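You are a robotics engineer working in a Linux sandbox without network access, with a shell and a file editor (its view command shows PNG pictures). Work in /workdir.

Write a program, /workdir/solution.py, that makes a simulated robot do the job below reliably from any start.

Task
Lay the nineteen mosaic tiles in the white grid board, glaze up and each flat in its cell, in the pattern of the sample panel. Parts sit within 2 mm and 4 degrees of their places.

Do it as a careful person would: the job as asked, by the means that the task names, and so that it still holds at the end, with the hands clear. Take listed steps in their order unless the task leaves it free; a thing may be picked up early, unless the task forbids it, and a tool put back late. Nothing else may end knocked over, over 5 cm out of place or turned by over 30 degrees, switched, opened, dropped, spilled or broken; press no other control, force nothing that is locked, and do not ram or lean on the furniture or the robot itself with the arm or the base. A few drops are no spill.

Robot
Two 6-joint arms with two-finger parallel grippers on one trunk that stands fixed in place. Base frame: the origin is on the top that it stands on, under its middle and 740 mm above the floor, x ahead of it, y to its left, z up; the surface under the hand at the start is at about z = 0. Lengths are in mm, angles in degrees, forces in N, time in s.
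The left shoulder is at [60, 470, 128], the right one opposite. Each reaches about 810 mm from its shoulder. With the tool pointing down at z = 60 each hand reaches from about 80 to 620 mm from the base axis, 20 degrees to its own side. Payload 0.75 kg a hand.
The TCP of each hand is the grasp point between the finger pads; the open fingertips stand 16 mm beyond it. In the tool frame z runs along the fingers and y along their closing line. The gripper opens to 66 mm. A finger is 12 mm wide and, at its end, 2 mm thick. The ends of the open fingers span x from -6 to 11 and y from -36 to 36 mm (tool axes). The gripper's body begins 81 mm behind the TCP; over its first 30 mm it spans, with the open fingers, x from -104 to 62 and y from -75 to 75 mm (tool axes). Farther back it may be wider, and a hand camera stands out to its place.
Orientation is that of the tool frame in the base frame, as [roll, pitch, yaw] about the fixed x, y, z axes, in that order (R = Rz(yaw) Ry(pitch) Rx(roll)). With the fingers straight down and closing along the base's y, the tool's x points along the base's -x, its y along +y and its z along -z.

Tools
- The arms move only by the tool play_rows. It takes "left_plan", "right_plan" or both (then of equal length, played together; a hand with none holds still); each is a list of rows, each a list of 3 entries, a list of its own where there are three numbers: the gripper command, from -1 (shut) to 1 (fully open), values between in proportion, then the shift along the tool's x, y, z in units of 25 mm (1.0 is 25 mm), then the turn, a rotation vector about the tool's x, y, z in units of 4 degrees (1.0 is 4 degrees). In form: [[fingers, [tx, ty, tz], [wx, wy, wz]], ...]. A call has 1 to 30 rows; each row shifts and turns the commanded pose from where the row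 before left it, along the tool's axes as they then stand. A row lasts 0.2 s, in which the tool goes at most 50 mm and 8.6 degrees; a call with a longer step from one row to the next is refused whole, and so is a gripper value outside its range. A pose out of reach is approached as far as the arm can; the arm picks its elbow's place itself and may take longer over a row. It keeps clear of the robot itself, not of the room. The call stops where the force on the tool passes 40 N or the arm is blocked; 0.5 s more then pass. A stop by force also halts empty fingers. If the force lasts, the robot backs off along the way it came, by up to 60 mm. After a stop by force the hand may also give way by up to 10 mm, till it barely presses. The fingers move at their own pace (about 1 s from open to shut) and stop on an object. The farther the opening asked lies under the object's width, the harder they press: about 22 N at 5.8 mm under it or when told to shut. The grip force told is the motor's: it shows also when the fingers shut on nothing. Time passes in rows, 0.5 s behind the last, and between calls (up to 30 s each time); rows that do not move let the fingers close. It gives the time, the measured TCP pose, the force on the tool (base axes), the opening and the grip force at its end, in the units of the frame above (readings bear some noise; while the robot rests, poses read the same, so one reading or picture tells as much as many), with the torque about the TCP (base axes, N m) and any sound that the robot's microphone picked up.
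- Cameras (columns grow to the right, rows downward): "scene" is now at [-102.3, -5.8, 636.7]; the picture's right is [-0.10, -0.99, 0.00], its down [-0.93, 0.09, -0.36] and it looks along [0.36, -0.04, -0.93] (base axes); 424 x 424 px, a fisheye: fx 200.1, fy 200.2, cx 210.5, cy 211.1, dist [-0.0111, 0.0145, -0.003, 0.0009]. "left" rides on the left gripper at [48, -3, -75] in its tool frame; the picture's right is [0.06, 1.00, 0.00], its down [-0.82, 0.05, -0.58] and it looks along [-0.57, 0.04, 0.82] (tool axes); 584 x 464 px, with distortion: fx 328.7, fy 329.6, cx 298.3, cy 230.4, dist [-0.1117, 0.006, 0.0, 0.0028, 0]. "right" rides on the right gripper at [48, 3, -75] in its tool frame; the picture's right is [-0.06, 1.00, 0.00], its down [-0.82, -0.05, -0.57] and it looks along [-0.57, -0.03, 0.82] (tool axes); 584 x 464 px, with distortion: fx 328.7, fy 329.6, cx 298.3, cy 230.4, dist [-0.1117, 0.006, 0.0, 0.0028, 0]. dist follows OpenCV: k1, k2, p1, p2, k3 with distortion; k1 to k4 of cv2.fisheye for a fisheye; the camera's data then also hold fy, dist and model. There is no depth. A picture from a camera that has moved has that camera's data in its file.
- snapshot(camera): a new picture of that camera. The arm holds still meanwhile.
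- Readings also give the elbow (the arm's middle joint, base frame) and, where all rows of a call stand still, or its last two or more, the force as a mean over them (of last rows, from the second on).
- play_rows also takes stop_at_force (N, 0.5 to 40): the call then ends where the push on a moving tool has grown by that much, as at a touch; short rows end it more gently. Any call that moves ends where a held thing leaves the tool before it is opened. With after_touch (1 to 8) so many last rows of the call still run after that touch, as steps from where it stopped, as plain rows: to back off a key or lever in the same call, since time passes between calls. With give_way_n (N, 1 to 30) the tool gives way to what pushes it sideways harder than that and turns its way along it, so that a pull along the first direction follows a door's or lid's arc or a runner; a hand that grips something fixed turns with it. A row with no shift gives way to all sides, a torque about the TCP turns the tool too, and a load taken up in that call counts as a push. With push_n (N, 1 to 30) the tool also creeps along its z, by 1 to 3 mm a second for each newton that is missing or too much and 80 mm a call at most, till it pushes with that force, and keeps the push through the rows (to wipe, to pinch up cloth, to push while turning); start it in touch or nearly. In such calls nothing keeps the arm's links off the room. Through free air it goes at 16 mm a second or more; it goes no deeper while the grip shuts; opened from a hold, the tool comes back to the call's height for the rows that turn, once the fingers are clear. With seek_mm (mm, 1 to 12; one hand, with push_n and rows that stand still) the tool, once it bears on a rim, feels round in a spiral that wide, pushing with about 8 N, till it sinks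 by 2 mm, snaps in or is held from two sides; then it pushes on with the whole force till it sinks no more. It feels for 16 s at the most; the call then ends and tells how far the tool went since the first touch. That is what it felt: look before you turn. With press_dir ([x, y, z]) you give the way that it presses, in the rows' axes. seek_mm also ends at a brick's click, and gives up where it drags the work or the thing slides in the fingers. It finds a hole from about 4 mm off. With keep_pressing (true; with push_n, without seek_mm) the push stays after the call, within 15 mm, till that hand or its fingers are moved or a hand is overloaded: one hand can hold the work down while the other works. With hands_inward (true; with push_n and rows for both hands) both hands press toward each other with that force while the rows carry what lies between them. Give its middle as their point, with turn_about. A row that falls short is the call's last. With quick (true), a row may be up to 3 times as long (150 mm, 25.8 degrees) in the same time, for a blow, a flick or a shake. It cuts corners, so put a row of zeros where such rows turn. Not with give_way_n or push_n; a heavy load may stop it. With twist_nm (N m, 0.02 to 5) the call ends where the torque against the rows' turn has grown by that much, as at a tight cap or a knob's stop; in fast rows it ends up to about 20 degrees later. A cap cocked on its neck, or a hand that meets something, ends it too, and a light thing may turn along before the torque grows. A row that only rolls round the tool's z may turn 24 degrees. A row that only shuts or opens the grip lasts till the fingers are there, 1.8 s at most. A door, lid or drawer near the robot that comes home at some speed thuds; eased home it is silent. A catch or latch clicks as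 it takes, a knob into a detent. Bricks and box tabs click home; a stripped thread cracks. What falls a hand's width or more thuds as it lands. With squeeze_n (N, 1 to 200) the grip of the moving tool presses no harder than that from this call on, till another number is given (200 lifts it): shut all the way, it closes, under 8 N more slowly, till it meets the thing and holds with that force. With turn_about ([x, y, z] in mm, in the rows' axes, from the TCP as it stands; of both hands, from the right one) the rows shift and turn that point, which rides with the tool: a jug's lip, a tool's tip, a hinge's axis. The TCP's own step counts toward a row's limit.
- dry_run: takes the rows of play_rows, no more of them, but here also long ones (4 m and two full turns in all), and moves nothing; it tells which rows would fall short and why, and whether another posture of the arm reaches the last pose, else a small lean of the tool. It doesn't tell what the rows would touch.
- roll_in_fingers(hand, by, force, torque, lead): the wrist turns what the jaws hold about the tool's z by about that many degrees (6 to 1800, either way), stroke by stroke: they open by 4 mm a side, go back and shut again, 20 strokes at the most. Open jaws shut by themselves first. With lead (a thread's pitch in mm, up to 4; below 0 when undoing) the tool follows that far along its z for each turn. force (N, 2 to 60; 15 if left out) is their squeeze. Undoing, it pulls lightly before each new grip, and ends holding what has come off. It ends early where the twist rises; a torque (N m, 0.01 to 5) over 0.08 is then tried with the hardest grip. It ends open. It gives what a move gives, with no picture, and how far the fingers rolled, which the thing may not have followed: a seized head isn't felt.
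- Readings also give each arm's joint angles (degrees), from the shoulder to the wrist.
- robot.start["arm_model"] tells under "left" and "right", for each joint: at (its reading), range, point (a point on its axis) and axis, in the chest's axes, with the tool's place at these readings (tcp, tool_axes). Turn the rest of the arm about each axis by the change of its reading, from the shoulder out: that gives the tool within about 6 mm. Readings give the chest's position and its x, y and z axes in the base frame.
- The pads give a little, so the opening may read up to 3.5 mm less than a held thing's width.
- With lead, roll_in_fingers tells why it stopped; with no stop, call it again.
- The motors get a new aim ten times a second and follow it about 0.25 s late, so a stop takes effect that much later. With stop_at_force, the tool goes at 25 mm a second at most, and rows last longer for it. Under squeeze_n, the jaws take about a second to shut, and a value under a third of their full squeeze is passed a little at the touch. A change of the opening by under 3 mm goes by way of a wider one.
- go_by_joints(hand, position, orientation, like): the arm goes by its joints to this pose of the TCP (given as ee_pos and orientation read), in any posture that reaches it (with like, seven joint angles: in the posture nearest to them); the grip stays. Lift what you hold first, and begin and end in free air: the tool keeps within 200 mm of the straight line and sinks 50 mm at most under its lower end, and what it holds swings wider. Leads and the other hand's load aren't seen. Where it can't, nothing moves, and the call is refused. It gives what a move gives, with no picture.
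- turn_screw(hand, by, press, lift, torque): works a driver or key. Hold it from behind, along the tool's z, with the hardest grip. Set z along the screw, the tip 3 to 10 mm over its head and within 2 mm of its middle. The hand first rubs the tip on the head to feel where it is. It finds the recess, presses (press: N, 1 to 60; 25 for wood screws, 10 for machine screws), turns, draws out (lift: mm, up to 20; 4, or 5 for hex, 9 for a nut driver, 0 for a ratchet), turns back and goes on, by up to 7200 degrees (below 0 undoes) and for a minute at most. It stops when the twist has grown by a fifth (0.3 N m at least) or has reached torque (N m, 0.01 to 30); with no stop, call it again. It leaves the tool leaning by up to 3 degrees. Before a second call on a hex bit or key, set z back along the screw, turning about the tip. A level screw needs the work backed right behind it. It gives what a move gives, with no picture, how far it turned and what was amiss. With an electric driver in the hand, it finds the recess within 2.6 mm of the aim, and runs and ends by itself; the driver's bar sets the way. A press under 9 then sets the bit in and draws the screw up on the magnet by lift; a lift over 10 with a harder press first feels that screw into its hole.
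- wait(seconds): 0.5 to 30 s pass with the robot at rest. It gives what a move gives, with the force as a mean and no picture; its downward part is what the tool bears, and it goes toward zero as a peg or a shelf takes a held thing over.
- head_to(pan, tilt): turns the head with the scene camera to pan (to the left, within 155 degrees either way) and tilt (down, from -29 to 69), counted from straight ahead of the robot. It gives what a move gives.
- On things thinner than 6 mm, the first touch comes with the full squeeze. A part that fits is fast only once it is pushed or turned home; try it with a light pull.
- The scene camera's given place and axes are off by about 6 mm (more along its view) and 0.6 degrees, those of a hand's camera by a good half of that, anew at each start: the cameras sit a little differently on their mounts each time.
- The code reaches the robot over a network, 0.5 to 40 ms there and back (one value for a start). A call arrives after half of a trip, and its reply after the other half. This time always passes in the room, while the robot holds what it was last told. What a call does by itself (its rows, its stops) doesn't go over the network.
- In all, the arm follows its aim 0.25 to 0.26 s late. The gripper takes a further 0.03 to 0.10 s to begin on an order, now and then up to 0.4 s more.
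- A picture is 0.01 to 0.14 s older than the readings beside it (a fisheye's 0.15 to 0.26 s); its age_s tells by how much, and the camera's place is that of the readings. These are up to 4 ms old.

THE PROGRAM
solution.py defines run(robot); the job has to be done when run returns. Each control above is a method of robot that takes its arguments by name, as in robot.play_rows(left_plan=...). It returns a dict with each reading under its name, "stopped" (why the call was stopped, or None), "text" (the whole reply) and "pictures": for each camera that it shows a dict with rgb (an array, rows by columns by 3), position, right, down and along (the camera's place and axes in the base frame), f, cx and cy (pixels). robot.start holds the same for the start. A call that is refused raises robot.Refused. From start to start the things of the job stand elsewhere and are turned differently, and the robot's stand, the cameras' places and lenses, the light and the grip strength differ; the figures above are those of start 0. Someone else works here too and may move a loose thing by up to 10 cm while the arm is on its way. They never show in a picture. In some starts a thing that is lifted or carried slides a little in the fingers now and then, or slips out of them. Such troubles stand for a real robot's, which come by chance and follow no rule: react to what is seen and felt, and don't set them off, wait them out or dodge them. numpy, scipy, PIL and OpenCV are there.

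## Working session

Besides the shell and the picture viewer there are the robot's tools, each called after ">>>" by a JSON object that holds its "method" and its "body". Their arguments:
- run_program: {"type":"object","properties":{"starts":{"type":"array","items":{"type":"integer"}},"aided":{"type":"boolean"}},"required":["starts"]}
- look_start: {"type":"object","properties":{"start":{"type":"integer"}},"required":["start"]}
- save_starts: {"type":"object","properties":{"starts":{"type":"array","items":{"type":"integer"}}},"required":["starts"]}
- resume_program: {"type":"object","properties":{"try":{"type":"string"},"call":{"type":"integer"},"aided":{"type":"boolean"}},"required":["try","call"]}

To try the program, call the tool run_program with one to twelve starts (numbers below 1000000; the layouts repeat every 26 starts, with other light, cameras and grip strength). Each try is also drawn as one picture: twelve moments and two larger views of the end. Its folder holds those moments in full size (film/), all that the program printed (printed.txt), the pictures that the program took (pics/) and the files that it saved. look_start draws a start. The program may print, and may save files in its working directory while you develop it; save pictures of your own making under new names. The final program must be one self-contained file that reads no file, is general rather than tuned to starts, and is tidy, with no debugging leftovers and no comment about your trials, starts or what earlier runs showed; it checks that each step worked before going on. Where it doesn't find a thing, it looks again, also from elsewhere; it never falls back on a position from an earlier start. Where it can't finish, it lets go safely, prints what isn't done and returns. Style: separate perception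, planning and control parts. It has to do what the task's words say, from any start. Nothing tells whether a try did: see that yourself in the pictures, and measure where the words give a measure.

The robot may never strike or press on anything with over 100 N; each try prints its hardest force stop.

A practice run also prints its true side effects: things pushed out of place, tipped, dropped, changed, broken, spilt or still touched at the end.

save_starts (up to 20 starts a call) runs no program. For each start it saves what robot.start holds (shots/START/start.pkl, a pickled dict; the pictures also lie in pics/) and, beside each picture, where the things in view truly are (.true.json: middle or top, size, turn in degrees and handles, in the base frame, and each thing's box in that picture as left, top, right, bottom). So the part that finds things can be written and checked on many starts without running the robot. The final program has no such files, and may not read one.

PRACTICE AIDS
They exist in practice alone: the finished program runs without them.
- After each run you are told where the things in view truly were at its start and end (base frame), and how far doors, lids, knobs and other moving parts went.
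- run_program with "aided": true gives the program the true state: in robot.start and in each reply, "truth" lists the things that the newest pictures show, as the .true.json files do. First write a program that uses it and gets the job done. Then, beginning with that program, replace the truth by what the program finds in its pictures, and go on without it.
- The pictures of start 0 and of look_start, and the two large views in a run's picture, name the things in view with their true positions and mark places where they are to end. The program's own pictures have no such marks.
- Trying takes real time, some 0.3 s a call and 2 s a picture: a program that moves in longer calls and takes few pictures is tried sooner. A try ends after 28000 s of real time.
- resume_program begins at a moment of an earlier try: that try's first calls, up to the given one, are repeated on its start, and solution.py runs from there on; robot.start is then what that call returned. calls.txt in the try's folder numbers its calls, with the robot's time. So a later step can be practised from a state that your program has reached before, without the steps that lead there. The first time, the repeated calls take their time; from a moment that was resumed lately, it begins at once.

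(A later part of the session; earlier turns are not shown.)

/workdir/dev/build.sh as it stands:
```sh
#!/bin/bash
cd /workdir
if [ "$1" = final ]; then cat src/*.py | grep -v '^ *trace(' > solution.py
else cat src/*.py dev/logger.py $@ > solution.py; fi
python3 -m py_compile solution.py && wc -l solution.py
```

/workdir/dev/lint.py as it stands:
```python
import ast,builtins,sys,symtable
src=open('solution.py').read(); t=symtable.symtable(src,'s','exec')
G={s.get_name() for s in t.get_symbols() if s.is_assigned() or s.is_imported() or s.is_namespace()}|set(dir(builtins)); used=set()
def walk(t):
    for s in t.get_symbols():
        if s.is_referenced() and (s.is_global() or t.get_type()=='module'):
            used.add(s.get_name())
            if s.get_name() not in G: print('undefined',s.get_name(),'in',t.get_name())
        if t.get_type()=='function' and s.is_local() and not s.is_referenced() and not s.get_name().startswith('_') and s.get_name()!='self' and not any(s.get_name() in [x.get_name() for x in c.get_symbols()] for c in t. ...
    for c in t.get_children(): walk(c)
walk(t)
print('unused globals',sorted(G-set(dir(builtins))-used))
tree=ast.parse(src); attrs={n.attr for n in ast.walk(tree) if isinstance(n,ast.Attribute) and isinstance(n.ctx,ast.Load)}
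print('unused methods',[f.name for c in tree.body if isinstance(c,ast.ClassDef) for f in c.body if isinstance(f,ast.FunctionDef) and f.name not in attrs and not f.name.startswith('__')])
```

View /workdir/v/a.png

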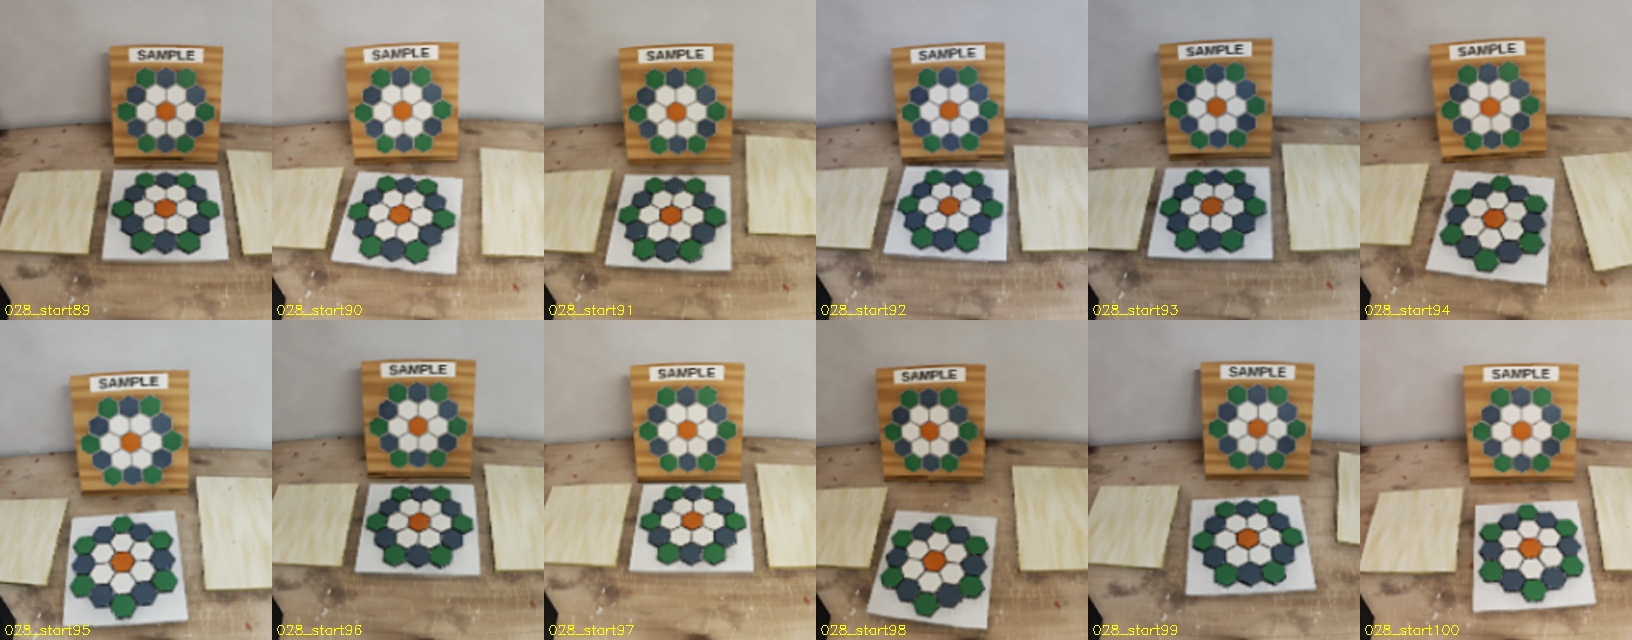

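```bash
cd /workdir && dev/build.sh final && python3 dev/lint.py | grep -v "^unused [^gm]"; grep -n -i "trace\|truth\|open(\|debug\|TODO\|pickle\|start [0-9]" solution.py; sed -n 1,420p solution.py
```

```text
2102 solution.py
unused globals ['cell', 'flat', 'run']
unused methods []
1178:        failures = sum((abs(failed[:3, 1] @ tool[:3, 1]) > 0.9) + (np.trace(failed[:3, :3].T @ tool[:3, :3]) > 2.98)
"""Lays nineteen hexagonal mosaic tiles in the grid board, in the pattern of the sample panel.

The head camera reads the sample and finds the board, on which both arms are then calibrated.
The hand cameras find the tiles, guide each one over its cell and check that it lies flat.
The file's parts are geometry, perception, planning, control and the job that ties them together.
"""

import itertools
from collections import Counter
from dataclasses import dataclass, field, replace
from functools import cached_property

import cv2
import numpy as np
from scipy.optimize import least_squares
from scipy.spatial.distance import cdist
from scipy.spatial.transform import Rotation

# ======================================================================
# Geometry. Lengths are in mm, angles in radians, poses are 4 x 4 matrices.
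# ======================================================================

DEG = np.pi / 180
SIDES = ("left", "right")


def pose(position=(0, 0, 0), rotation=None):
    result = np.eye(4)
    result[:3, 3] = position
    if rotation is not None:
        result[:3, :3] = rotation
    return result


def turn(axis, angle):
    """The pose that turns about the x, y or z axis (0, 1 or 2)."""
    i, j = (axis + 1) % 3, (axis + 2) % 3
    result = np.eye(4)
    result[i, i] = result[j, j] = np.cos(angle)
    result[j, i] = np.sin(angle)
    result[i, j] = -result[j, i]
    return result


def shift(x=0.0, y=0.0, z=0.0):
    return pose((x, y, z))


def inverse(frame):
    return pose(-frame[:3, :3].T @ frame[:3, 3], frame[:3, :3].T)


def apply(frame, points):
    return np.asarray(points, float) @ frame[:3, :3].T + frame[:3, 3]


def motion(vector):
    """The pose of a shift (first three numbers) and a rotation vector (last three)."""
    return pose(vector[:3], cv2.Rodrigues(np.array(vector[3:], float))[0])


def rotation_vector(rotation):
    return Rotation.from_matrix(rotation[:3, :3]).as_rotvec()


def difference(target, origin):
    """Shift and rotation vector, in the outer axes, that lead from origin to target."""
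    return np.r_[target[:3, 3] - origin[:3, 3], rotation_vector(target[:3, :3] @ origin[:3, :3].T)]


def wrap(angle, period=2 * np.pi):
    return (angle + period / 2) % period - period / 2


def unit(vectors):
    return vectors / (np.linalg.norm(vectors, axis=-1, keepdims=True) + 1e-12)


def yaw_of(frame):
    return np.arctan2(-frame[0, 1], frame[1, 1])


def tilt_of(frame):
    return np.arccos(min(1.0, abs(frame[2, 2])))


def tool_down(position, yaw, pitch=0.0):
    """A tool that points down, its camera facing along yaw; pitch lifts the camera."""
    return pose(position) @ turn(2, yaw) @ turn(1, np.pi + pitch)


class Kinematics:
    """Closed-form model of one arm: waist, shoulder, elbow and a three-joint wrist."""

    UPPER, ELBOW_OFFSET, FOREARM, HAND = 300.0, 60.0, 300.0, 199.7
    LOW = np.array([-170, -98, 28, -80, 14, -166]) * DEG
    HIGH = np.array([170, 66, 170, 80, 120, 166]) * DEG

    def __init__(self, shoulder):
        self.shoulder = np.array(shoulder, float)

    def forward(self, q):
        return (pose(self.shoulder) @ turn(2, q[0]) @ turn(1, q[1])
                @ shift(self.ELBOW_OFFSET, 0, self.UPPER) @ turn(1, q[2] - np.pi / 2)
                @ shift(self.FOREARM) @ turn(0, q[3]) @ turn(1, q[4]) @ turn(0, q[5])
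                @ shift(self.HAND) @ turn(1, np.pi / 2))

    def joints(self, tool):
        """Joint angles for a tool pose; the arm is stretched if the pose is too far."""
        wrist = tool[:3, 3] - self.HAND * tool[:3, 2] - self.shoulder
        radius, span = np.hypot(wrist[0], wrist[1]), np.linalg.norm(wrist)
        upper = np.hypot(self.UPPER, self.ELBOW_OFFSET)
        bend = (upper ** 2 + span ** 2 - self.FOREARM ** 2) / (2 * upper * span)
        lean = np.arctan2(radius, wrist[2]) - np.arccos(np.clip(bend, -1, 1))
        waist = np.arctan2(wrist[1], wrist[0])
        shoulder = lean - np.arctan2(self.ELBOW_OFFSET, self.UPPER)
        forearm = np.arctan2(radius - upper * np.sin(lean), wrist[2] - upper * np.cos(lean))
        w = (turn(2, waist) @ turn(1, forearm - np.pi / 2)).T[:3, :3] @ (tool @ turn(1, -np.pi / 2))[:3, :3]
        return np.array([waist, shoulder, forearm - shoulder, np.arctan2(w[1, 0], -w[2, 0]),
                         np.arccos(np.clip(w[0, 0], -1, 1)), np.arctan2(w[0, 1], w[0, 2])])

    def leeway(self, q):
        """How far the joint that is nearest to its limit can still turn."""
        return min((q - self.LOW).min(), (self.HIGH - q).min())

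    def jacobian(self, q, point):
        """Motion of a point of the tool, and the tool's turn, for each joint."""
        at = self.forward(q) @ point
        return np.column_stack([difference(self.forward(q + 1e-5 * e) @ point, at) / 1e-5 for e in np.eye(6)])

    def levers(self, q):
        """Level distances (m) from the shoulder, elbow and wrist to the tool."""
        hand = self.HAND * (np.cos(q[4]) * np.sin(q[1] + q[2]) + np.sin(q[4]) * np.cos(q[3]) * np.cos(q[1] + q[2]))
        forearm = self.FOREARM * np.sin(q[1] + q[2])
        upper = self.UPPER * np.sin(q[1]) + self.ELBOW_OFFSET * np.cos(q[1])
        return np.array([upper, forearm, hand]) / 1000

    def error(self, q, terms):
        """True minus read joint angles, from six offsets and the give of three joints under gravity."""
        upper, forearm, hand = self.levers(q)
        give = terms[6:] * [upper + 0.6 * forearm + 0.3 * hand, forearm + 0.5 * hand, hand]
        return terms[:6] + [0, give[0], give[1], 0, give[2], 0]

    def polar(self, tool):
        """Azimuth, radius and height about the shoulder, and the tool's yaw from that azimuth."""
        x, y, _ = tool[:3, 3] - self.shoulder
        azimuth, roll = np.arctan2(y, x), self.joints(tool)[5]
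        return np.array([azimuth, np.hypot(x, y), tool[2, 3], wrap(yaw_of(tool) - azimuth + roll) - roll])

    def from_polar(self, azimuth, radius, z, yaw):
        return shift(*self.shoulder[:2]) @ turn(2, azimuth) @ shift(radius, 0, z) @ turn(2, yaw)

    def sweep(self, start, end, step, angle_step=6 * DEG):
        """Poses from start to end on a spiral about the shoulder, without winding the wrist up."""
        a, b = self.polar(start), self.polar(end)
        lean_a, lean_b = (turn(2, -yaw_of(t))[:3, :3] @ t[:3, :3] for t in (start, end))
        lean = rotation_vector(lean_b @ lean_a.T)
        d = b - a
        length = np.linalg.norm([d[0] * max(a[1], b[1]), d[1], d[2]])
        angle = np.hypot(max(abs(d[0] + d[3]), abs(d[3])), np.linalg.norm(lean))
        count = int(1.2 * max(length / step, angle / angle_step)) + 1
        shares = np.arange(1, count + 1) / count
        return [self.from_polar(*(a + t * d)) @ motion(np.r_[0, 0, 0, t * lean]) @ pose(rotation=lean_a)
                for t in shares - 0.1 * np.sin(2 * np.pi * shares)]

    def elbow(self, q):
        return apply(pose(self.shoulder) @ turn(2, q[0]) @ turn(1, q[1]), (0, 0, self.UPPER))


# ======================================================================
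# Perception: pictures and the fitting of edge models to them
# ======================================================================

class View:
    """A picture with its lens and the pose of its camera; cast is the camera's tint on white things."""

    def __init__(self, picture, cast=1.0):
        self.rgb = np.ascontiguousarray(np.divide(picture["rgb"], cast), dtype=np.float32)
        self.smooth = cv2.GaussianBlur(self.rgb, (0, 0), 0.7)
        self.height, self.width = self.rgb.shape[:2]
        self.focal = np.array([picture["f"], picture.get("fy", picture["f"])])
        self.centre = np.array([picture["cx"], picture["cy"]])
        self.fisheye = picture.get("model") == "fisheye"
        self.distortion = np.array(picture.get("dist", np.zeros(5)), float)
        u, _, v = np.linalg.svd(np.column_stack([picture[k] for k in ("right", "down", "along")]))
        self.camera = pose(picture["position"], u @ v)
        self.hidden = np.zeros((self.height, self.width), np.uint8)

    def pixels(self, points):
        """Pixels of points that are given in the camera's own frame."""
        x, y, z = points[..., 0], points[..., 1], points[..., 2]
        if self.fisheye:
            radius = np.hypot(x, y) + 1e-9
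            angle = np.arctan2(radius, z)
            scale = angle * np.polyval(np.r_[self.distortion[::-1], 1], angle ** 2) / radius
            return np.stack([x * scale, y * scale], -1) * self.focal + self.centre
        k1, k2, p1, p2, k3 = self.distortion
        x, y = x / np.maximum(z, 1.0), y / np.maximum(z, 1.0)
        r2 = np.minimum(x * x + y * y, 2.5)
        scale = 1 + r2 * (k1 + r2 * (k2 + r2 * k3))
        bent = np.stack([x * scale + 2 * p1 * x * y + p2 * (r2 + 2 * x * x),
                         y * scale + p1 * (r2 + 2 * y * y) + 2 * p2 * x * y], -1)
        return bent * self.focal + self.centre

    def project(self, points, frame=np.eye(4)):
        return self.pixels(apply(inverse(self.camera) @ frame, points))

    def rays(self, pixels):
        """Directions, in the base frame, in which pixels look."""
        matrix = np.array([[self.focal[0], 0, self.centre[0]], [0, self.focal[1], self.centre[1]], [0, 0, 1]])
        undistort = cv2.fisheye.undistortPoints if self.fisheye else cv2.undistortPoints
        flat = undistort(np.array(pixels, float).reshape(-1, 1, 2), matrix, self.distortion)[:, 0]
        return unit(np.c_[flat, np.ones(len(flat))]) @ self.camera[:3, :3].T

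    def onto_level(self, pixels, z):
        rays, eye = self.rays(pixels), self.camera[:3, 3]
        return eye + rays * ((z - eye[2]) / np.minimum(rays[:, 2], -0.05))[:, None]

    def sample(self, pixels, image=None, border=cv2.BORDER_REPLICATE):
        image = self.smooth if image is None else image
        grid = np.clip(pixels, -9999, 9999).astype(np.float32)
        grid = grid.reshape(-1, grid.shape[-2], 2)
        values = cv2.remap(image, grid[..., 0], grid[..., 1], cv2.INTER_LINEAR, borderMode=border)
        return values.reshape(pixels.shape[:-1] + image.shape[2:])

    def sees(self, pixels, hidden=None):
        hidden = self.hidden if hidden is None else hidden
        column, row = np.round(np.clip(pixels, -9999, 9999)).astype(int).reshape(-1, 2).T
        inside = (column > 2) & (row > 2) & (column < self.width - 3) & (row < self.height - 3)
        free = hidden[np.clip(row, 0, self.height - 1), np.clip(column, 0, self.width - 1)] == 0
        return (inside & free).reshape(pixels.shape[:-1])

    def hide(self, outline, frame, margin, mask=None):
        """Marks the picture of a convex body as hidden."""
        mask = self.hidden if mask is None else mask
        points = apply(inverse(self.camera) @ frame, outline)
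        if points[:, 2].min() > 5:
            hull = cv2.convexHull(np.round(np.clip(self.pixels(points), -4000, 4000)).astype(np.int32))
            cv2.fillConvexPoly(mask, hull, 1)
            if margin:
                cv2.polylines(mask, [hull], True, 1, 2 * margin)


STEP, FALL, BAND, RISE = range(4)
GREY = (1 / 3, 1 / 3, 1 / 3)


@dataclass
class Edges:
    """Points on the edges of a model. Going outward the picture changes in any way (STEP), loses
    a tint (FALL), turns brighter (RISE), or lacks the tint from the inner to the outer point (BAND)."""
    inner: np.ndarray
    outer: np.ndarray
    along: np.ndarray
    outward: np.ndarray
    kind: np.ndarray
    tint: np.ndarray
    label: np.ndarray
    slack: np.ndarray

    @classmethod
    def of(cls, inner, along, outward, kind, outer=None, tint=GREY, label=0, slack=0.0):
        count = len(inner)
        rows = [np.broadcast_to(a, (count, 3)) for a in (inner, inner if outer is None else outer, along, outward)]
        return cls(*rows, np.broadcast_to(kind, count), np.broadcast_to(tint, (count, 3)),
                   np.broadcast_to(label, count), np.broadcast_to(slack, count))

    @classmethod
    def join(cls, parts):
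        return cls(*(np.concatenate(column) for column in zip(*(vars(p).values() for p in parts))))

    def __getitem__(self, index):
        return Edges(*(column[index] for column in vars(self).values()))

    def __len__(self):
        return len(self.inner)

    def moved(self, frame):
        rotation = frame[:3, :3].T
        return Edges(apply(frame, self.inner), apply(frame, self.outer), self.along @ rotation,
                     self.outward @ rotation, self.kind, self.tint, self.label, self.slack)


@dataclass(eq=False)
class Fit:
    frame: np.ndarray
    edges: Edges
    support: np.ndarray
    covariance: np.ndarray

    @property
    def score(self):
        return float(self.support.mean()) if len(self.support) else 0.0


def edge_response(view, frame, edges, reach):
    """For each edge point: its pixel, its outward normal, and how well the picture shows that
    kind of edge at each offset along the normal."""
    at = view.project(edges.inner, frame)
    tangent = unit(view.project(edges.inner + edges.along, frame) - at)
    normal = tangent[:, ::-1] * [1, -1]
    normal *= np.sign(np.sum(normal * (view.project(edges.inner + edges.outward, frame) - at), 1))[:, None]
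    band = np.clip(np.sum(normal * (view.project(edges.outer, frame) - at), 1), 0, 30)
    offsets = np.arange(-reach, reach + 0.01, 0.5)

    def slope(start):
        across = at[:, None] + normal[:, None] * (start[:, None] + np.arange(-reach - 1, reach + 1.01, 0.5))[..., None]
        colours = np.mean([view.sample(across + k * tangent[:, None]) for k in (-2, 0, 2)], 0)
        return colours[:, 4:] - colours[:, :-4], (colours[:, 4:] + colours[:, :-4]) / 2

    spread = np.where(edges.kind == BAND, np.maximum(2.6 - band, 0) / 2, 0)
    change, level = slope(-spread)
    fall = -np.sum(change * edges.tint[:, None], 2) / (level.mean(2) + 30)
    chroma = change - level * (change.sum(2) / (level.sum(2) + 1))[..., None]
    step = np.sqrt(np.mean(change ** 2 + 3 * chroma ** 2, 2)) / (level.mean(2) + 30)
    change, level = slope(band + spread)
    rise = change.mean(2) / (level.mean(2) + 30)
    fall, rise = np.maximum(fall, 0), np.maximum(rise, 0)
    kind = edges.kind[:, None]
    dark_band = 0.7 * np.sqrt(fall * rise) + 0.25 * fall + 0.05 * rise
    strength = np.select([kind == STEP, kind == FALL, kind == BAND], [step, fall, dark_band], rise)
    return at, normal, offsets, strength


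def best_offsets(offsets, strength, width):
    """The most likely peak of each response, and how distinct it is (0 to 1)."""
    peak = np.zeros_like(strength, bool)
    peak[:, 1:-1] = (strength[:, 1:-1] >= strength[:, :-2]) & (strength[:, 1:-1] > strength[:, 2:])
    liked = peak * np.sqrt(strength) * np.exp(-0.5 * (offsets / width) ** 2)
    rows, k = np.arange(len(strength)), np.clip(liked.argmax(1), 1, len(offsets) - 2)
    before, top, after = (strength[rows, k + d] for d in (-1, 0, 1))
    fine = np.clip(0.5 * (before - after) / np.minimum(before - 2 * top + after, -1e-9), -0.5, 0.5)
    return offsets[k] + 0.5 * fine, peak[rows, k] * top ** 2 / (top ** 2 + 0.04 ** 2)


def fit_model(view, model, frame, spread, reaches, prior=None, pivot=np.eye(4)):
    """Moves a model so that its edges lie on the picture's. model(frame) gives the visible edges;
    spread holds the standard deviations of the prior pose, about the pivot in the model's frame."""
    prior = frame if prior is None else prior
    stiffness = np.diag(1 / np.square(spread))
    covariance = np.linalg.inv(stiffness)
    for reach in reaches:
        edges = model(frame)
        if len(edges) < 4:
            return Fit(frame, edges, np.zeros(len(edges)), covariance)
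        at, normal, offsets, strength = edge_response(view, frame, edges, reach)
        offset, clarity = best_offsets(offsets, strength, 0.7 * reach)
        wanted = np.sum(at * normal, 1) + offset
        local = apply(inverse(pivot), edges.inner)
        frame = frame @ pivot
        slopes = np.column_stack([np.sum((view.project(local, frame @ motion(e * h)) - at) * normal, 1) / h
                                  for e, h in zip(np.eye(6), [0.01] * 3 + [1e-4] * 3)])
        noise = np.hypot(1.0, edges.slack * np.linalg.norm(slopes[:, :3], axis=1))
        for scale in np.geomspace(max(reach / 2, 1.0), max(reach / 8, 0.8), 4):
            residual = wanted - np.sum(view.project(local, frame) * normal, 1)
            weight = clarity / (1 + (residual / (scale * noise)) ** 2) ** 1.5 / noise ** 2
            pull = inverse(frame) @ prior @ pivot
            covariance = np.linalg.inv(slopes.T @ (slopes * weight[:, None]) + stiffness)
            frame = frame @ motion(covariance @ (slopes.T @ (weight * residual)
                                                 + stiffness @ np.r_[pull[:3, 3], rotation_vector(pull)]))
        residual = wanted - np.sum(view.project(local, frame) * normal, 1)
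        frame = frame @ inverse(pivot)
    return Fit(frame, edges, clarity * np.exp(-0.5 * (residual / (1.2 * noise)) ** 2), covariance)


# ======================================================================
# Perception: the shapes of the fingers, a tile and the grid board
# ======================================================================

FINGERTIP = np.array([4.4, 0.0, 16.0])      # middle of the fingers' ends, in the tool's frame
FINGERTIP_WIDTH = 10.0
FINGER_BACK = np.array([0.225, 0.38, -1.0])  # the edges of a finger, from its end toward the hand
FINGER_PALM = np.array([-0.335, 0.085, -1.0])

TILE_RADIUS = 25.5                           # middle to flat side
TILE_THICKNESS = 10.5                        # a tile's frame lies in the middle of its glazed top
GLAZE_DEPTH = 2.3
GLAZE_ROUNDING = 2.2
GLAZES = {"white": GREY, "green": (0.12, 0.62, 0.26), "blue": (0.06, 0.33, 0.61), "orange": (0.6, 0.35, 0.05)}
CLAY = "clay"                                # the colour of a tile that shows its dark brown back

PITCH = 55.2                                 # the board's frame lies on the floor of its middle cell
BOARD_HALF = np.array([150.0, 140.0])
BOARD_FLOOR = 16.0
RIB = np.array([[-1.7, 0.0], [-0.5, 3.6], [0.5, 3.6], [1.7, 0.0]])

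FLATS = np.array([[np.cos(a), np.sin(a), 0] for a in np.arange(6) * 60 * DEG])
UP = np.array([0.0, 0.0, 1.0])
CELLS = np.array([a * FLATS[0] + b * FLATS[1] for a in range(-2, 3) for b in range(-2, 3) if abs(a + b) <= 2]) * PITCH
NEIGHBOURS = [[next((j for j, other in enumerate(CELLS) if np.linalg.norm(cell + PITCH * flat - other) < 1), None)
               for flat in FLATS] for cell in CELLS]


def hexagon(radius, z=0.0):
    return (FLATS + np.roll(FLATS, 1, 0)) * radius * 2 / 3 + z * UP


TILE_BODY = np.r_[hexagon(TILE_RADIUS), hexagon(TILE_RADIUS, -TILE_THICKNESS)]


def seat(cell):
    """Pose, in the board's frame, of a tile that lies in a cell."""
    return pose(CELLS[cell] + TILE_THICKNESS * UP)


def finger_corners(width, sign):
    half = FINGERTIP_WIDTH / 2
    return FINGERTIP + [half, sign * width / 2, 0], FINGERTIP + [-half, sign * width / 2, 0]


def finger_edges(width):
    parts, steps = [], (np.arange(8)[:, None] + 0.7) / 8.4
    for sign in (-1, 1):
        mirror = np.array([1, sign, 1])
        front, rear = finger_corners(width, sign)
        for start, run, outward in ((front + [0, 0.2 * sign, 0], 20 * FINGER_BACK, (1, 1, 0)),
                                    (front - [1, 0, 0], rear - front + [2, 0, 0], (0, -1, 0)),
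                                    (rear, 25 * FINGER_PALM, (-1, -1, 0))):
            parts.append(Edges.of(start + steps * run * mirror, unit(run * mirror), mirror * outward, RISE))
    return Edges.join(parts)
```

```bash
cd /workdir && sed -n 420,900p solution.py
```

```text
    return Edges.join(parts)


def finger_outline(width, sign):
    mirror = np.array([1, sign, 1])
    front, rear = finger_corners(width, sign)
    back = np.array([0, 20, 40, 60, 80])[:, None]
    return np.r_[front + back * FINGER_BACK * mirror, rear + back * FINGER_PALM * mirror,
                 [rear + [-20, sign * 45, -75]]]


def tile_edges(eye, colour, near_kind, count=7, slack=0.0):
    """The outline of a tile as seen from a point in its frame. A brown side that faces the eye shows
    as a BAND on the table, by its foot (RISE) in the air, and by its top (FALL) in the board."""
    near_kind = RISE if colour == CLAY else near_kind
    side = np.repeat(np.arange(6), count)
    normal = FLATS[side]
    along = np.cross(UP, normal)
    rim = np.tile(np.linspace(-11, 11, count), 6)[:, None] * along + normal * TILE_RADIUS
    beyond = normal @ eye - TILE_RADIUS
    slant = np.arctan2(np.maximum(-beyond, 0), eye[2] + GLAZE_DEPTH)[:, None]
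    top = rim - normal * GLAZE_ROUNDING * (1 - np.cos(slant)) + UP * (GLAZE_ROUNDING * np.sin(slant) - GLAZE_DEPTH)
    foot = rim - UP * TILE_THICKNESS
    inner = np.where(beyond[:, None] > 0, foot, top) if near_kind == RISE else top
    far_kind, tint = STEP, GLAZES.get(colour, GREY)
    if near_kind == FALL and colour != "white":
        far_kind, tint = FALL, 1.4 * unit(np.subtract(tint, GREY))
    elif near_kind == FALL:                  # white outshines the dark joint around it a little
        inner = inner + 0.15 * normal + 0.8 * np.sin(slant) * UP
    return Edges.of(inner, along, normal, np.where(beyond > 0.06 * eye[2], near_kind, far_kind), foot, tint, side, slack)


def clay_edges(eye):
    """The border of a tile's brown sides and back, as seen from any point in its frame."""
    side, steps = np.repeat(np.arange(6), 4), np.tile(np.linspace(-1, 1, 4), 6)[:, None]
    normal, corner, facing = FLATS[side], hexagon(TILE_RADIUS)[side], FLATS @ eye > TILE_RADIUS
    along = np.cross(UP, normal)
    rim = normal * TILE_RADIUS + 10 * steps * along
    return Edges.join([
        Edges.of(rim - GLAZE_DEPTH * UP, along, UP, RISE)[facing[side]],
        Edges.of(rim - TILE_THICKNESS * UP, along, normal - UP, RISE)[facing[side] != (eye[2] < -TILE_THICKNESS)],
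        Edges.of(corner + (2 * steps - 6.4) * UP, UP, corner, RISE, label=1)[facing[side] != facing[side - 1]]])


def rib_edges(eye, taken):
    """The ribs that have no tile beside them, as dark bands seen from a point in the board's frame."""
    ribs = np.array([(i, k) for i in range(len(CELLS)) for k, j in enumerate(NEIGHBOURS[i])
                     if (j is None or j > i) and i not in taken and j not in taken], int).reshape(-1, 2)
    cell, side = np.repeat(ribs, 4, 0).T
    normal = FLATS[side]
    along = np.cross(UP, normal)
    middle = CELLS[cell] + normal * PITCH / 2 + along * np.tile([-9, -3, 3, 9], len(ribs))[:, None]
    bearing = (RIB[:, 0] - np.sum((eye - middle) * normal, 1)[:, None]) / (eye[2] - RIB[:, 1])
    first, last = RIB[bearing.argmin(1)], RIB[bearing.argmax(1)]
    return Edges.of(middle + normal * first[:, :1] + UP * first[:, 1:], along, normal, BAND,
                    middle + normal * last[:, :1] + UP * last[:, 1:], label=-1)


def rim_edges():
    parts = []
    for axis, sign in itertools.product((0, 1), (-1, 1)):
        outward, along = sign * np.eye(3)[axis], np.eye(3)[1 - axis]
        points = outward * (BOARD_HALF[axis] - 0.4) + np.linspace(-130, 130, 18)[:, None] * along
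        parts.append(Edges.of(points, along, outward, STEP, label=-2, slack=0.8))
    return Edges.join(parts)


def board_edges(view, frame, laid, doubtful=()):
    """The visible edges of the board with its tiles (laid maps cells to colours)."""
    eye = apply(inverse(frame), view.camera[:3, 3])
    covered = view.hidden.copy()
    for cell in [*laid, *doubtful]:
        view.hide(TILE_BODY, frame @ seat(cell), 3, covered)
    low = Edges.join([rib_edges(eye, {*laid, *doubtful}), rim_edges()])
    parts = [low[view.sees(view.project(low.inner, frame), covered) & view.sees(view.project(low.outer, frame), covered)]]
    for cell, colour in laid.items():
        rim = tile_edges(eye - seat(cell)[:3, 3], colour, FALL, 4, 0.35).moved(seat(cell))
        rim.label = np.full(len(rim), cell)
        parts.append(rim[view.sees(view.project(rim.inner, frame))])
    edges = Edges.join(parts)
    return edges[apply(inverse(view.camera) @ frame, edges.inner)[:, 2] > 30]


def fit_board(view, frame, laid, spread, reaches, doubtful=(), pivot=np.eye(4), prior=None):
    return fit_model(view, lambda f: board_edges(view, f, laid, doubtful), frame, spread, reaches, prior, pivot)


def fit_tile(view, frame, colour, spread, reaches, near_kind=BAND, pivot=np.eye(4)):
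    def model(f):
        edges = tile_edges(apply(inverse(f), view.camera[:3, 3]), colour, near_kind)
        return edges[view.sees(view.project(edges.inner, f))]
    return fit_model(view, model, frame, spread, reaches, pivot=pivot)


def fit_fingers(view, tool, width, spread=5.0):
    """Where the tool truly is in a hand camera's picture; the cameras sit loosely on their mounts."""
    edges = finger_edges(width)
    starts = [tool @ shift(0, y, z) for y, z in ((0, 0), (-4, 0), (4, 0), (0, -6), (0, 6))]
    fits = [fit_model(view, lambda f: edges, start, [spread] * 3 + [0.002] * 3, (20, 10, 5, 3), tool) for start in starts]
    return max(fits, key=lambda fit: fit.score)


def hide_fingers(view, tool, width, margin=5):
    for sign in (-1, 1):
        view.hide(finger_outline(width, sign), tool, margin)


# ======================================================================
# Perception: finding the board, the sample panel and the loose tiles
# ======================================================================

PANEL = shift(z=146) @ turn(2, -90 * DEG) @ turn(0, 65 * DEG)   # the pattern's middle over the table
PANEL_BOX = np.array([[-158, -175, -200], [158, 190, 6]])
TILE_LEVEL = 18.0                                               # rough height of a loose tile's top
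LEANING = 9 * DEG
STEEPEST = 37 * DEG                                             # at which a tile can lean on a batt
STANDING = 48 * DEG
BATT_HEIGHT = 15.0
# How a tile can come to rest at a cell, relative to its seat: in it, with one side on a rib, or askew on all ribs.
RESTS = [np.eye(4),
         *(motion(np.r_[reach * way + 2.6 * UP, 5.6 * DEG * np.cross(way, UP)])
           for reach in (1.7, 3.7) for way in np.r_[FLATS, unit(hexagon(1))]),
         *(shift(z=5) @ turn(2, yaw * DEG) for yaw in (-16, -8, 8, 16))]


@dataclass(eq=False)
class Tile:
    frame: np.ndarray
    colour: str
    distance: float                                             # from the camera that saw it
    clutter: np.ndarray = field(default_factory=lambda: np.zeros((0, 3)))   # points, in its frame, of what is beside it
    setbacks: list = field(default_factory=list)                # tool poses of the grips that failed
    in_cell: bool = False                                       # seen from two sides to lie in or on a cell
    doubtful: bool = False                                      # it may be something that only looks like a tile

    @property
    def place(self):
        return self.frame[:3, 3]

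    @property
    def stands(self):
        return tilt_of(self.frame) > STANDING

    def update(self, sighting, better=True):
        """Takes a better sighting's pose. White doesn't replace a glaze, since it may be glare."""
        if better:
            self.frame, self.distance, self.clutter = sighting.frame, sighting.distance, sighting.clutter
        if sighting.colour != "white" or self.colour == CLAY:
            self.colour = sighting.colour

    def covers(self, board, cell):
        return np.linalg.norm((self.frame - board @ seat(cell))[:2, 3]) < 54

    def neighbours(self, frames):
        return [frame for frame in frames if frame is not self.frame and np.linalg.norm(frame[:2, 3] - self.place[:2]) < 80]


def contrast(view):
    """Near 1 where a line or a border runs through the picture, near 0 on plain surfaces."""
    logs = np.log(view.rgb + 20)
    variance = cv2.GaussianBlur(logs ** 2, (0, 0), 0.9) - cv2.GaussianBlur(logs, (0, 0), 0.9) ** 2
    return np.tanh(np.sqrt(np.maximum(variance, 0).mean(2)) / 0.1)


def lattice_pattern():
    """Points on the joints of the nineteen hexagons, and points inside them."""
    joints = np.array([cell + flat * PITCH / 2 + np.cross(UP, flat) * along
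                       for cell in CELLS for flat in FLATS for along in (-8, 8)])
    return np.unique(joints.round(1) + 0.0, axis=0), np.concatenate([CELLS + 8 * flat for flat in FLATS[::2]])


def best_place(view, lines, plain, corners, yaws, step=3.0):
    """The place and yaw on the table at which a pattern of lines and plain spots shows best."""
    points = np.r_[lines, plain]
    weights = np.r_[np.full(len(lines), 1 / len(lines)), np.full(len(plain), -1 / len(plain))]
    heights = np.round(points[:, 2] / 2) * 2
    margin = int(np.linalg.norm(points[:, :2], axis=1).max() / step) + 2
    rows, columns = ((np.subtract(corners[1], corners[0])) / step).astype(int)
    grid = np.dstack(np.mgrid[-margin:rows + margin, -margin:columns + margin]) * step + corners[0]
    image = contrast(view)
    plans = {z: view.sample(view.project(np.dstack([grid, np.full(grid.shape[:2], z)])), image) for z in set(heights)}
    best = -np.inf, None
    for yaw in yaws:
        cells = np.round(apply(turn(2, yaw), points)[:, :2] / step).astype(int) + margin
        score = sum(np.float32(w) * plans[z][i:i + rows, j:j + columns] for w, z, (i, j) in zip(weights, heights, cells))
        if score.max() > best[0]:
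            i, j = np.unravel_index(score.argmax(), score.shape)
            best = float(score.max()), shift(*grid[i + margin, j + margin]) @ turn(2, yaw)
    return best


def find_board(view, yaws):
    """The board's rough pose in the scene camera's picture, or None."""
    joints, inside = lattice_pattern()
    signs = np.array(list(itertools.product((-1, 1), (-1, 1), (0,))))
    margins = np.concatenate([signs * spot for spot in ((105, 115, 0), (132, 120, 0), (132, 85, 0))])
    lines, plain = np.r_[joints, rim_edges().inner[::2]], np.r_[inside, margins]
    score, frame = best_place(view, lines + (BOARD_FLOOR + 2) * UP, plain + BOARD_FLOOR * UP,
                              ((130, -320), (600, 320)), yaws)
    return frame @ shift(z=BOARD_FLOOR) if score > 0.2 else None


def has_moved(board, before, limit):
    change = difference(board, before)
    return np.hypot(*change[:2]) > limit or abs(change[5]) > 4 * DEG


def find_panel(view):
    """The pose of the sample panel's pattern in the scene camera's picture, or None."""
    joints, inside = lattice_pattern()
    score, frame = best_place(view, apply(PANEL, joints), apply(PANEL, inside),
                              ((380, -380), (760, 380)), np.arange(-24, 25, 2) * DEG)
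    return frame @ PANEL if score > 0.2 else None


def table_reach(view, outward, nearest, across):
    """How far the table reaches along an axis: to the line at which the colour changes most."""
    distances = np.arange(nearest, 900, 2.5)
    lines = distances[:, None, None] * outward + np.linspace(*across, 60)[:, None] * np.abs(outward)[[1, 0, 2]]
    logs = np.log(view.sample(view.project(lines)) + 20)
    return distances[4 + np.linalg.norm(np.median(logs[8:] - logs[:-8], 1), axis=1).argmax()]


def find_table(view):
    """The table's far, left and right edges, as the two corners of a rectangle."""
    x, y, _ = np.eye(3)
    return np.array([[-np.inf, -table_reach(view, -y, 500, (0, 650))],
                     [table_reach(view, x, 620, (-500, 550)), table_reach(view, y, 500, (0, 650))]])


def face_colour(view, frame, radius=13):
    pixels = view.project(np.r_[hexagon(radius), hexagon(radius / 2), [np.zeros(3)]], frame)
    seen = view.sees(pixels)
    return np.median(view.sample(pixels)[seen if seen.any() else ~seen], 0)


def is_clay(red, green, blue):
    return (red > 1.4 * green) & (green - blue < 0.44 * (red - green)) & (red < 130)


def glaze_of(colour):
    """Names a glaze by its hue. Strong glare can make any of them look white."""
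    red, green, blue = colour
    if is_clay(red, green, blue):
        return CLAY
    if red > 1.55 * green:
        return "orange"
    if blue > 1.035 * max(red, green):
        return "blue"
    return "green" if green > 1.08 * red else "white"


def read_pattern(view, panel):
    """The glaze of each cell of the sample panel."""
    colours = np.array([face_colour(view, panel @ pose(cell)) for cell in CELLS])
    white = colours[colours.min(1).argmax()]
    return ["white" if min(colour) > 0.66 else glaze_of(colour) for colour in colours / white]


def plain_patches(view):
    """Outlines, in pixels, of even and convex patches of about a tile's size."""
    logs = np.log(cv2.GaussianBlur(view.rgb, (0, 0), 1.0) + 20)
    grey = logs.mean(2, keepdims=True)
    channels = np.dstack([grey, 1.5 * (logs - grey)])
    slope = np.sqrt(np.sum(cv2.Sobel(channels, -1, 1, 0) ** 2 + cv2.Sobel(channels, -1, 0, 1) ** 2, 2)) / 8
    for limit in (0.05, 0.032, 0.02, 0.013, 0.009):
        even = cv2.morphologyEx(((slope < limit) & (view.hidden == 0)).astype(np.uint8), cv2.MORPH_OPEN, np.ones((5, 5)))
        contours, tree = cv2.findContours(even, cv2.RETR_CCOMP, cv2.CHAIN_APPROX_SIMPLE)
        for contour, links in zip(contours, tree[0] if contours else ()):
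            area, hull = cv2.contourArea(contour), cv2.convexHull(contour)
            if links[3] < 0 and area > 150 and area > 0.8 * cv2.contourArea(hull):
                outline = hull[:, 0].astype(float)
                outline += 3 * unit(outline - outline.mean(0))
                if 800 < cv2.contourArea(view.onto_level(outline, TILE_LEVEL)[:, :2].astype(np.float32)) < 4200:
                    yield outline


def tile_guesses(view, outline):
    """Poses of a tile with this outline: lying flat, and the two ways of leaning."""
    ground = cv2.convexHull(view.onto_level(outline, TILE_LEVEL)[:, :2].astype(np.float32))[:, 0]
    moments = cv2.moments(ground)
    middle = np.array([moments["m10"], moments["m01"]]) / moments["m00"]
    spreads, axes = np.linalg.eigh(np.array([[moments["mu20"], moments["mu11"]], [moments["mu11"], moments["mu02"]]]))
    stretch = axes * np.sqrt(spreads / moments["m00"]) @ axes.T / (0.527 * TILE_RADIUS)
    angles = np.arange(72) * 5 * DEG
    extent = ((ground - middle) @ np.linalg.inv(stretch) @ [np.cos(angles), np.sin(angles)]).max(0)
    flat = pose((*middle, TILE_LEVEL)) @ turn(2, np.angle(-extent @ np.exp(6j * angles)) / 6)
    corners = hexagon(TILE_RADIUS)
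    shown = np.c_[(corners @ flat[:3, :3].T)[:, :2] @ stretch + middle, np.full(6, TILE_LEVEL)]
    shown = apply(inverse(view.camera), shown)
    _, turns, _, _ = cv2.solvePnPGeneric(corners, shown[:, :2] / shown[:, 2:], np.eye(3), None, flags=cv2.SOLVEPNP_IPPE)
    leaning = [pose(flat[:3, 3], view.camera[:3, :3] @ cv2.Rodrigues(t)[0]) for t in turns]
    return flat, [frame for frame in leaning if frame[2, 2] > np.cos(50 * DEG)]


def levelled(frame):
    return pose(frame[:3, 3]) @ turn(2, yaw_of(frame))


def best_tile_fit(view, guesses, colour, spread):
    """Fits a loose tile, which lies flat unless leaning explains its outline clearly better."""
    scale = view.focal[0] / np.linalg.norm(guesses[0][:3, 3] - view.camera[:3, 3])
    reaches = np.geomspace(max(1.5 * spread * scale, 5), 3, 5)
    flat = fit_tile(view, levelled(guesses[0]), colour, [8, 8, 8, 1.2 * DEG, 1.2 * DEG, 0.3], reaches)
    free = max((fit_tile(view, guess, colour, [8, 8, 8, 0.25, 0.25, 0.3], reaches) for guess in guesses),
               key=lambda fit: fit.score)
    if tilt_of(free.frame) > STEEPEST and is_tile(flat):
        return flat
    if tilt_of(free.frame) < LEANING:
        flat = max(flat, fit_tile(view, levelled(free.frame), colour, [8, 8, 8, 1.2 * DEG, 1.2 * DEG, 0.3], (4, 3, 3)),
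                   key=lambda fit: fit.score)
        return flat if free.score < flat.score + 0.12 else free
    return flat if free.score < flat.score + 0.04 else free


def is_tile(fit):
    sides = [fit.support[fit.edges.label == side] for side in range(6)]
    clear = sum(len(side) >= 3 and side.mean() > 0.45 for side in sides)
    return fit.score > 0.62 and clear >= 5 and tilt_of(fit.frame) < STANDING and -8 < fit.frame[2, 3] < 55


def clutter_beside(view, frame):
    """Points, in the frame of a tile on the table, of a batt or the board beside it; they are paler than the table."""
    if tilt_of(frame) > LEANING or frame[2, 3] > TILE_LEVEL + 1:
        return np.zeros((0, 3))
    grid = np.dstack([*np.mgrid[-22:23, -22:23] * 2.5, np.full((45, 45), BATT_HEIGHT - TILE_THICKNESS)])
    covered, pixels = view.hidden.copy(), view.project(grid, frame)
    view.hide(TILE_BODY, frame, 2, covered)
    seen = view.sees(pixels, covered)
    red, light, _ = np.moveaxis(np.log(view.sample(pixels) + 10), 2, 0)
    hue = light - red
    pale = seen & (light > np.percentile(light[seen], 55) + 0.14) & (hue > np.percentile(hue[seen], 50) + 0.05)
    pale &= hue > np.percentile(hue[seen & (light >= np.percentile(light[seen], 97))], 50) - 0.05
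    _, patches = cv2.connectedComponents(pale.astype(np.uint8))
    points = grid[pale & (np.bincount(patches.ravel())[patches] > 30) & (np.linalg.norm(grid, axis=2) < 47)]
    return np.concatenate([points - depth * UP for depth in (0, 5, 10)])


def describe(view, frame):
    distance = np.linalg.norm(frame[:3, 3] - view.camera[:3, 3])
    return Tile(frame, glaze_of(face_colour(view, frame)), distance, clutter_beside(view, frame))


def lying_tiles(view, wanted):
    found = []
    for outline in plain_patches(view):
        flat, leaning = tile_guesses(view, outline)
        place = flat[:3, 3]
        near = [fit for fit in found if np.linalg.norm(fit.frame[:2, 3] - place[:2]) < 22]
        if np.linalg.norm(place - view.camera[:3, 3]) > 520 or any(fit.score > 0.85 for fit in near):
            continue
        colour = glaze_of(face_colour(view, flat))
        if not wanted(flat, colour):
            continue
        fit = best_tile_fit(view, [flat] + leaning, colour, 3)
        if is_tile(fit) and wanted(fit.frame, colour) and all(fit.score > other.score for other in near):
            found = [other for other in found if other not in near] + [fit]
    return [describe(view, fit.frame) for fit in found]


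def dark_patches(view):
    """Middles, in pixels, of patches as dark, as brown and about as long as the sides of a standing tile."""
    dark = (is_clay(*np.moveaxis(view.smooth, 2, 0)) & (view.hidden == 0)).astype(np.uint8)
    dark = cv2.morphologyEx(dark, cv2.MORPH_OPEN, cv2.getStructuringElement(cv2.MORPH_ELLIPSE, (5, 5)))
    for contour in cv2.findContours(dark, cv2.RETR_EXTERNAL, cv2.CHAIN_APPROX_NONE)[0]:
        ground = view.onto_level(contour[:, 0], 45)
        _, radius = cv2.minEnclosingCircle(ground[:, :2].astype(np.float32))
        if 17 < radius < 50 and np.linalg.norm(ground[0] - view.camera[:3, 3]) < 430:
            yield contour[:, 0].mean(0)


def fit_standing(view, middle):
    """The pose of a tile that stands on its edge, with its brown parts around a pixel; or None."""
    def model(frame):
        edges = clay_edges(apply(inverse(frame), view.camera[:3, 3]))
        return edges[view.sees(view.project(edges.inner, frame))]

    level, fits = TILE_RADIUS + BATT_HEIGHT / 2, []
    sight = view.camera[:3, 3] - view.onto_level([middle], level)[0]
    reaches = np.geomspace(max(7 * view.focal[0] / np.linalg.norm(sight), 5), 3, 5)
    for yaw in np.arange(0, 360, 18) * DEG:
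        upright = turn(2, yaw) @ turn(1, 90 * DEG)
        offset = apply(upright, clay_edges(apply(upright.T, sight)).inner.mean(0))
        frame = pose(view.onto_level([middle], level + offset[2])[0] - offset) @ upright
        fits.append(fit_model(view, model, frame, [10, 8, 8, 0.2, 0.1, 0.02], reaches))
    fit = max(fits, key=lambda fit: fit.score * (np.sum(fit.edges.label) == 8))
    ends = fit.support @ fit.edges.label / 8
    return fit.frame if fit.score > 0.8 and ends > 0.52 and 15 < fit.frame[2, 3] < 58 else None


def glazed_side(view, frame):
    """The way that a standing tile's glaze faces; None if the picture shows the tile edge-on."""
    slant = unit(view.camera[:3, 3] - frame[:3, 3]) @ frame[:3, 2]
    if abs(slant) < 0.35:
        return None
    shows_back = is_clay(*face_colour(view, frame @ shift(z=-TILE_THICKNESS * (slant < 0)), 8))
    return frame[:3, 2] * (-1 if shows_back == (slant > 0) else 1)


def find_tiles(view, wanted):
    """The tiles in a hand camera's picture, as far as wanted(pose, colour) asks for them.
    The glaze of a standing one isn't named."""
    def apart(tile, place):
        return np.linalg.norm(tile.place[:2] - place[:2]) > 36

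    tiles = lying_tiles(view, wanted)
    for middle in dark_patches(view):
        place = view.onto_level([middle], TILE_LEVEL)[0]
        if wanted(pose(place), CLAY) and all(apart(tile, place) or tilt_of(tile.frame) > LEANING for tile in tiles):
            frame = fit_standing(view, middle)
            if frame is not None:
                standing = Tile(frame, CLAY, np.linalg.norm(frame[:3, 3] - view.camera[:3, 3]))
                tiles = [tile for tile in tiles if apart(tile, standing.place)] + [standing]
    return tiles


def refit_tile(view, frame, colour, spread):
    """Fits a loose tile near a known pose; None if it isn't there."""
    fit = best_tile_fit(view, [frame], colour, spread)
    return fit.frame if is_tile(fit) and np.linalg.norm(fit.frame[:3, 3] - frame[:3, 3]) < 3 * spread + 3 else None


def fit_held(view, tool, held, colour, fresh):
    """Pose of the tile in the fingers, or None. The fingers square it up but let it slide and swing;
    once seen, it is taken to have moved only as far as the picture clearly shows."""
    pivot = turn(2, np.arctan2(-held[1, 0], held[1, 1]))

    def attempt(start, spread, reaches):
        frame = tool @ held @ pivot @ start @ inverse(pivot)
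        return fit_tile(view, frame, colour, np.multiply(spread, [1, 1, 1, DEG, DEG, DEG]), reaches, RISE, pivot)

    fit = kept = attempt(np.eye(4), [0.5, 0.15, 0.7, 0.3, 1.0, 0.3] if fresh else [0.03] * 6, (8, 5, 3, 3) if fresh else (3,))
    slid = [shift(z=z) for z in (0, -3, -6, 3)], [0.1, 0.05, 3, 0.1, 0.3, 0.1], (6, 4, 3)
    swung = ([pose(slide) @ turn(1, swing) for slide in ((0, 0, 0), (-6, 0, 0), (6, 0, 0), (0, 0, -4))
              for swing in (0, -0.25, 0.25, -0.5, 0.5)], [3, 3, 3, 6, 6, 2.3], (14, 8, 5, 3, 3))
    for starts, spread, reaches in (slid, swung):
        if fit.score < (0.75 if fresh else 0.41):
            rival = max((attempt(start, spread, reaches) for start in starts), key=lambda fit: fit.score)
            fit = rival if rival.score > fit.score + (0.14 if fresh else 0.25) else fit
    if fit.score < (0.58 if fresh else 0.33) or len(fit.edges) < 24:
        return None
    return held if fit is kept and not fresh else inverse(tool) @ fit.frame


def locate_board(view, guess, laid, radius, doubtful=(), sure=False):
    """The board's exact pose, searched for within a radius of a guess; or None. Unless the guess
    is sure, the picture must not fit better with the board moved by a whole cell."""
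    def attempt(start, rough):
        scale = view.focal[0] / (view.camera[2, 3] - BOARD_FLOOR) / 1.3
        spread = [rough] * 3 + [rough * 0.003 + 0.01] * 3
        reaches = np.geomspace(max(rough * scale, 4), 3, 5 if rough > 3 else 2)
        return fit_board(view, start, laid, spread, reaches, doubtful, pivot)

    def merit(fit):
        return (fit.support.sum() + 3) / (len(fit.edges) + 10)

    pivot = pose(apply(inverse(guess), view.onto_level([view.centre], BOARD_FLOOR)[0]) * [1, 1, 0])
    fit = attempt(guess, 5)
    if fit.score < 0.8 or radius > 15:
        starts = [cell * 0.26 for cell in CELLS if np.linalg.norm(cell) * 0.26 <= max(radius, 15)]
        fit = max([fit] + [attempt(guess @ pose(start), 11) for start in starts], key=merit)
    for _ in range(3):
        rival = max((attempt(fit.frame @ pose(PITCH * flat), 1) for flat in FLATS), key=merit)
        if sure or merit(rival) < merit(fit) + 0.02:
            break
        fit = rival
    fit = attempt(fit.frame, 2)
    offset = np.linalg.norm((fit.frame @ pivot)[:3, 3] - (guess @ pivot)[:3, 3])
    return fit if fit.score > 0.62 and len(fit.edges) > (40 if offset > 4 else 22) and offset < radius + 10 else None


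def cell_taken_for(view, board, laid, frame, colour):
    """The cell, empty or with its tile laid, that looks like a loose tile in this pose; or None."""
    eye, corners = apply(inverse(board), view.camera[:3, 3]), apply(inverse(board) @ frame, hexagon(TILE_RADIUS))
    for cell, middle in enumerate(CELLS):
        level = TILE_THICKNESS if cell in laid else 4.0
        hits = eye + (corners - eye) * (eye[2] - level) / (eye[2] - corners[:, 2:])
        if cdist(hits, middle + hexagon(TILE_RADIUS, level)).min(1).mean() < 8.5 and colour in ("white", laid.get(cell)):
            return cell
    return None
```

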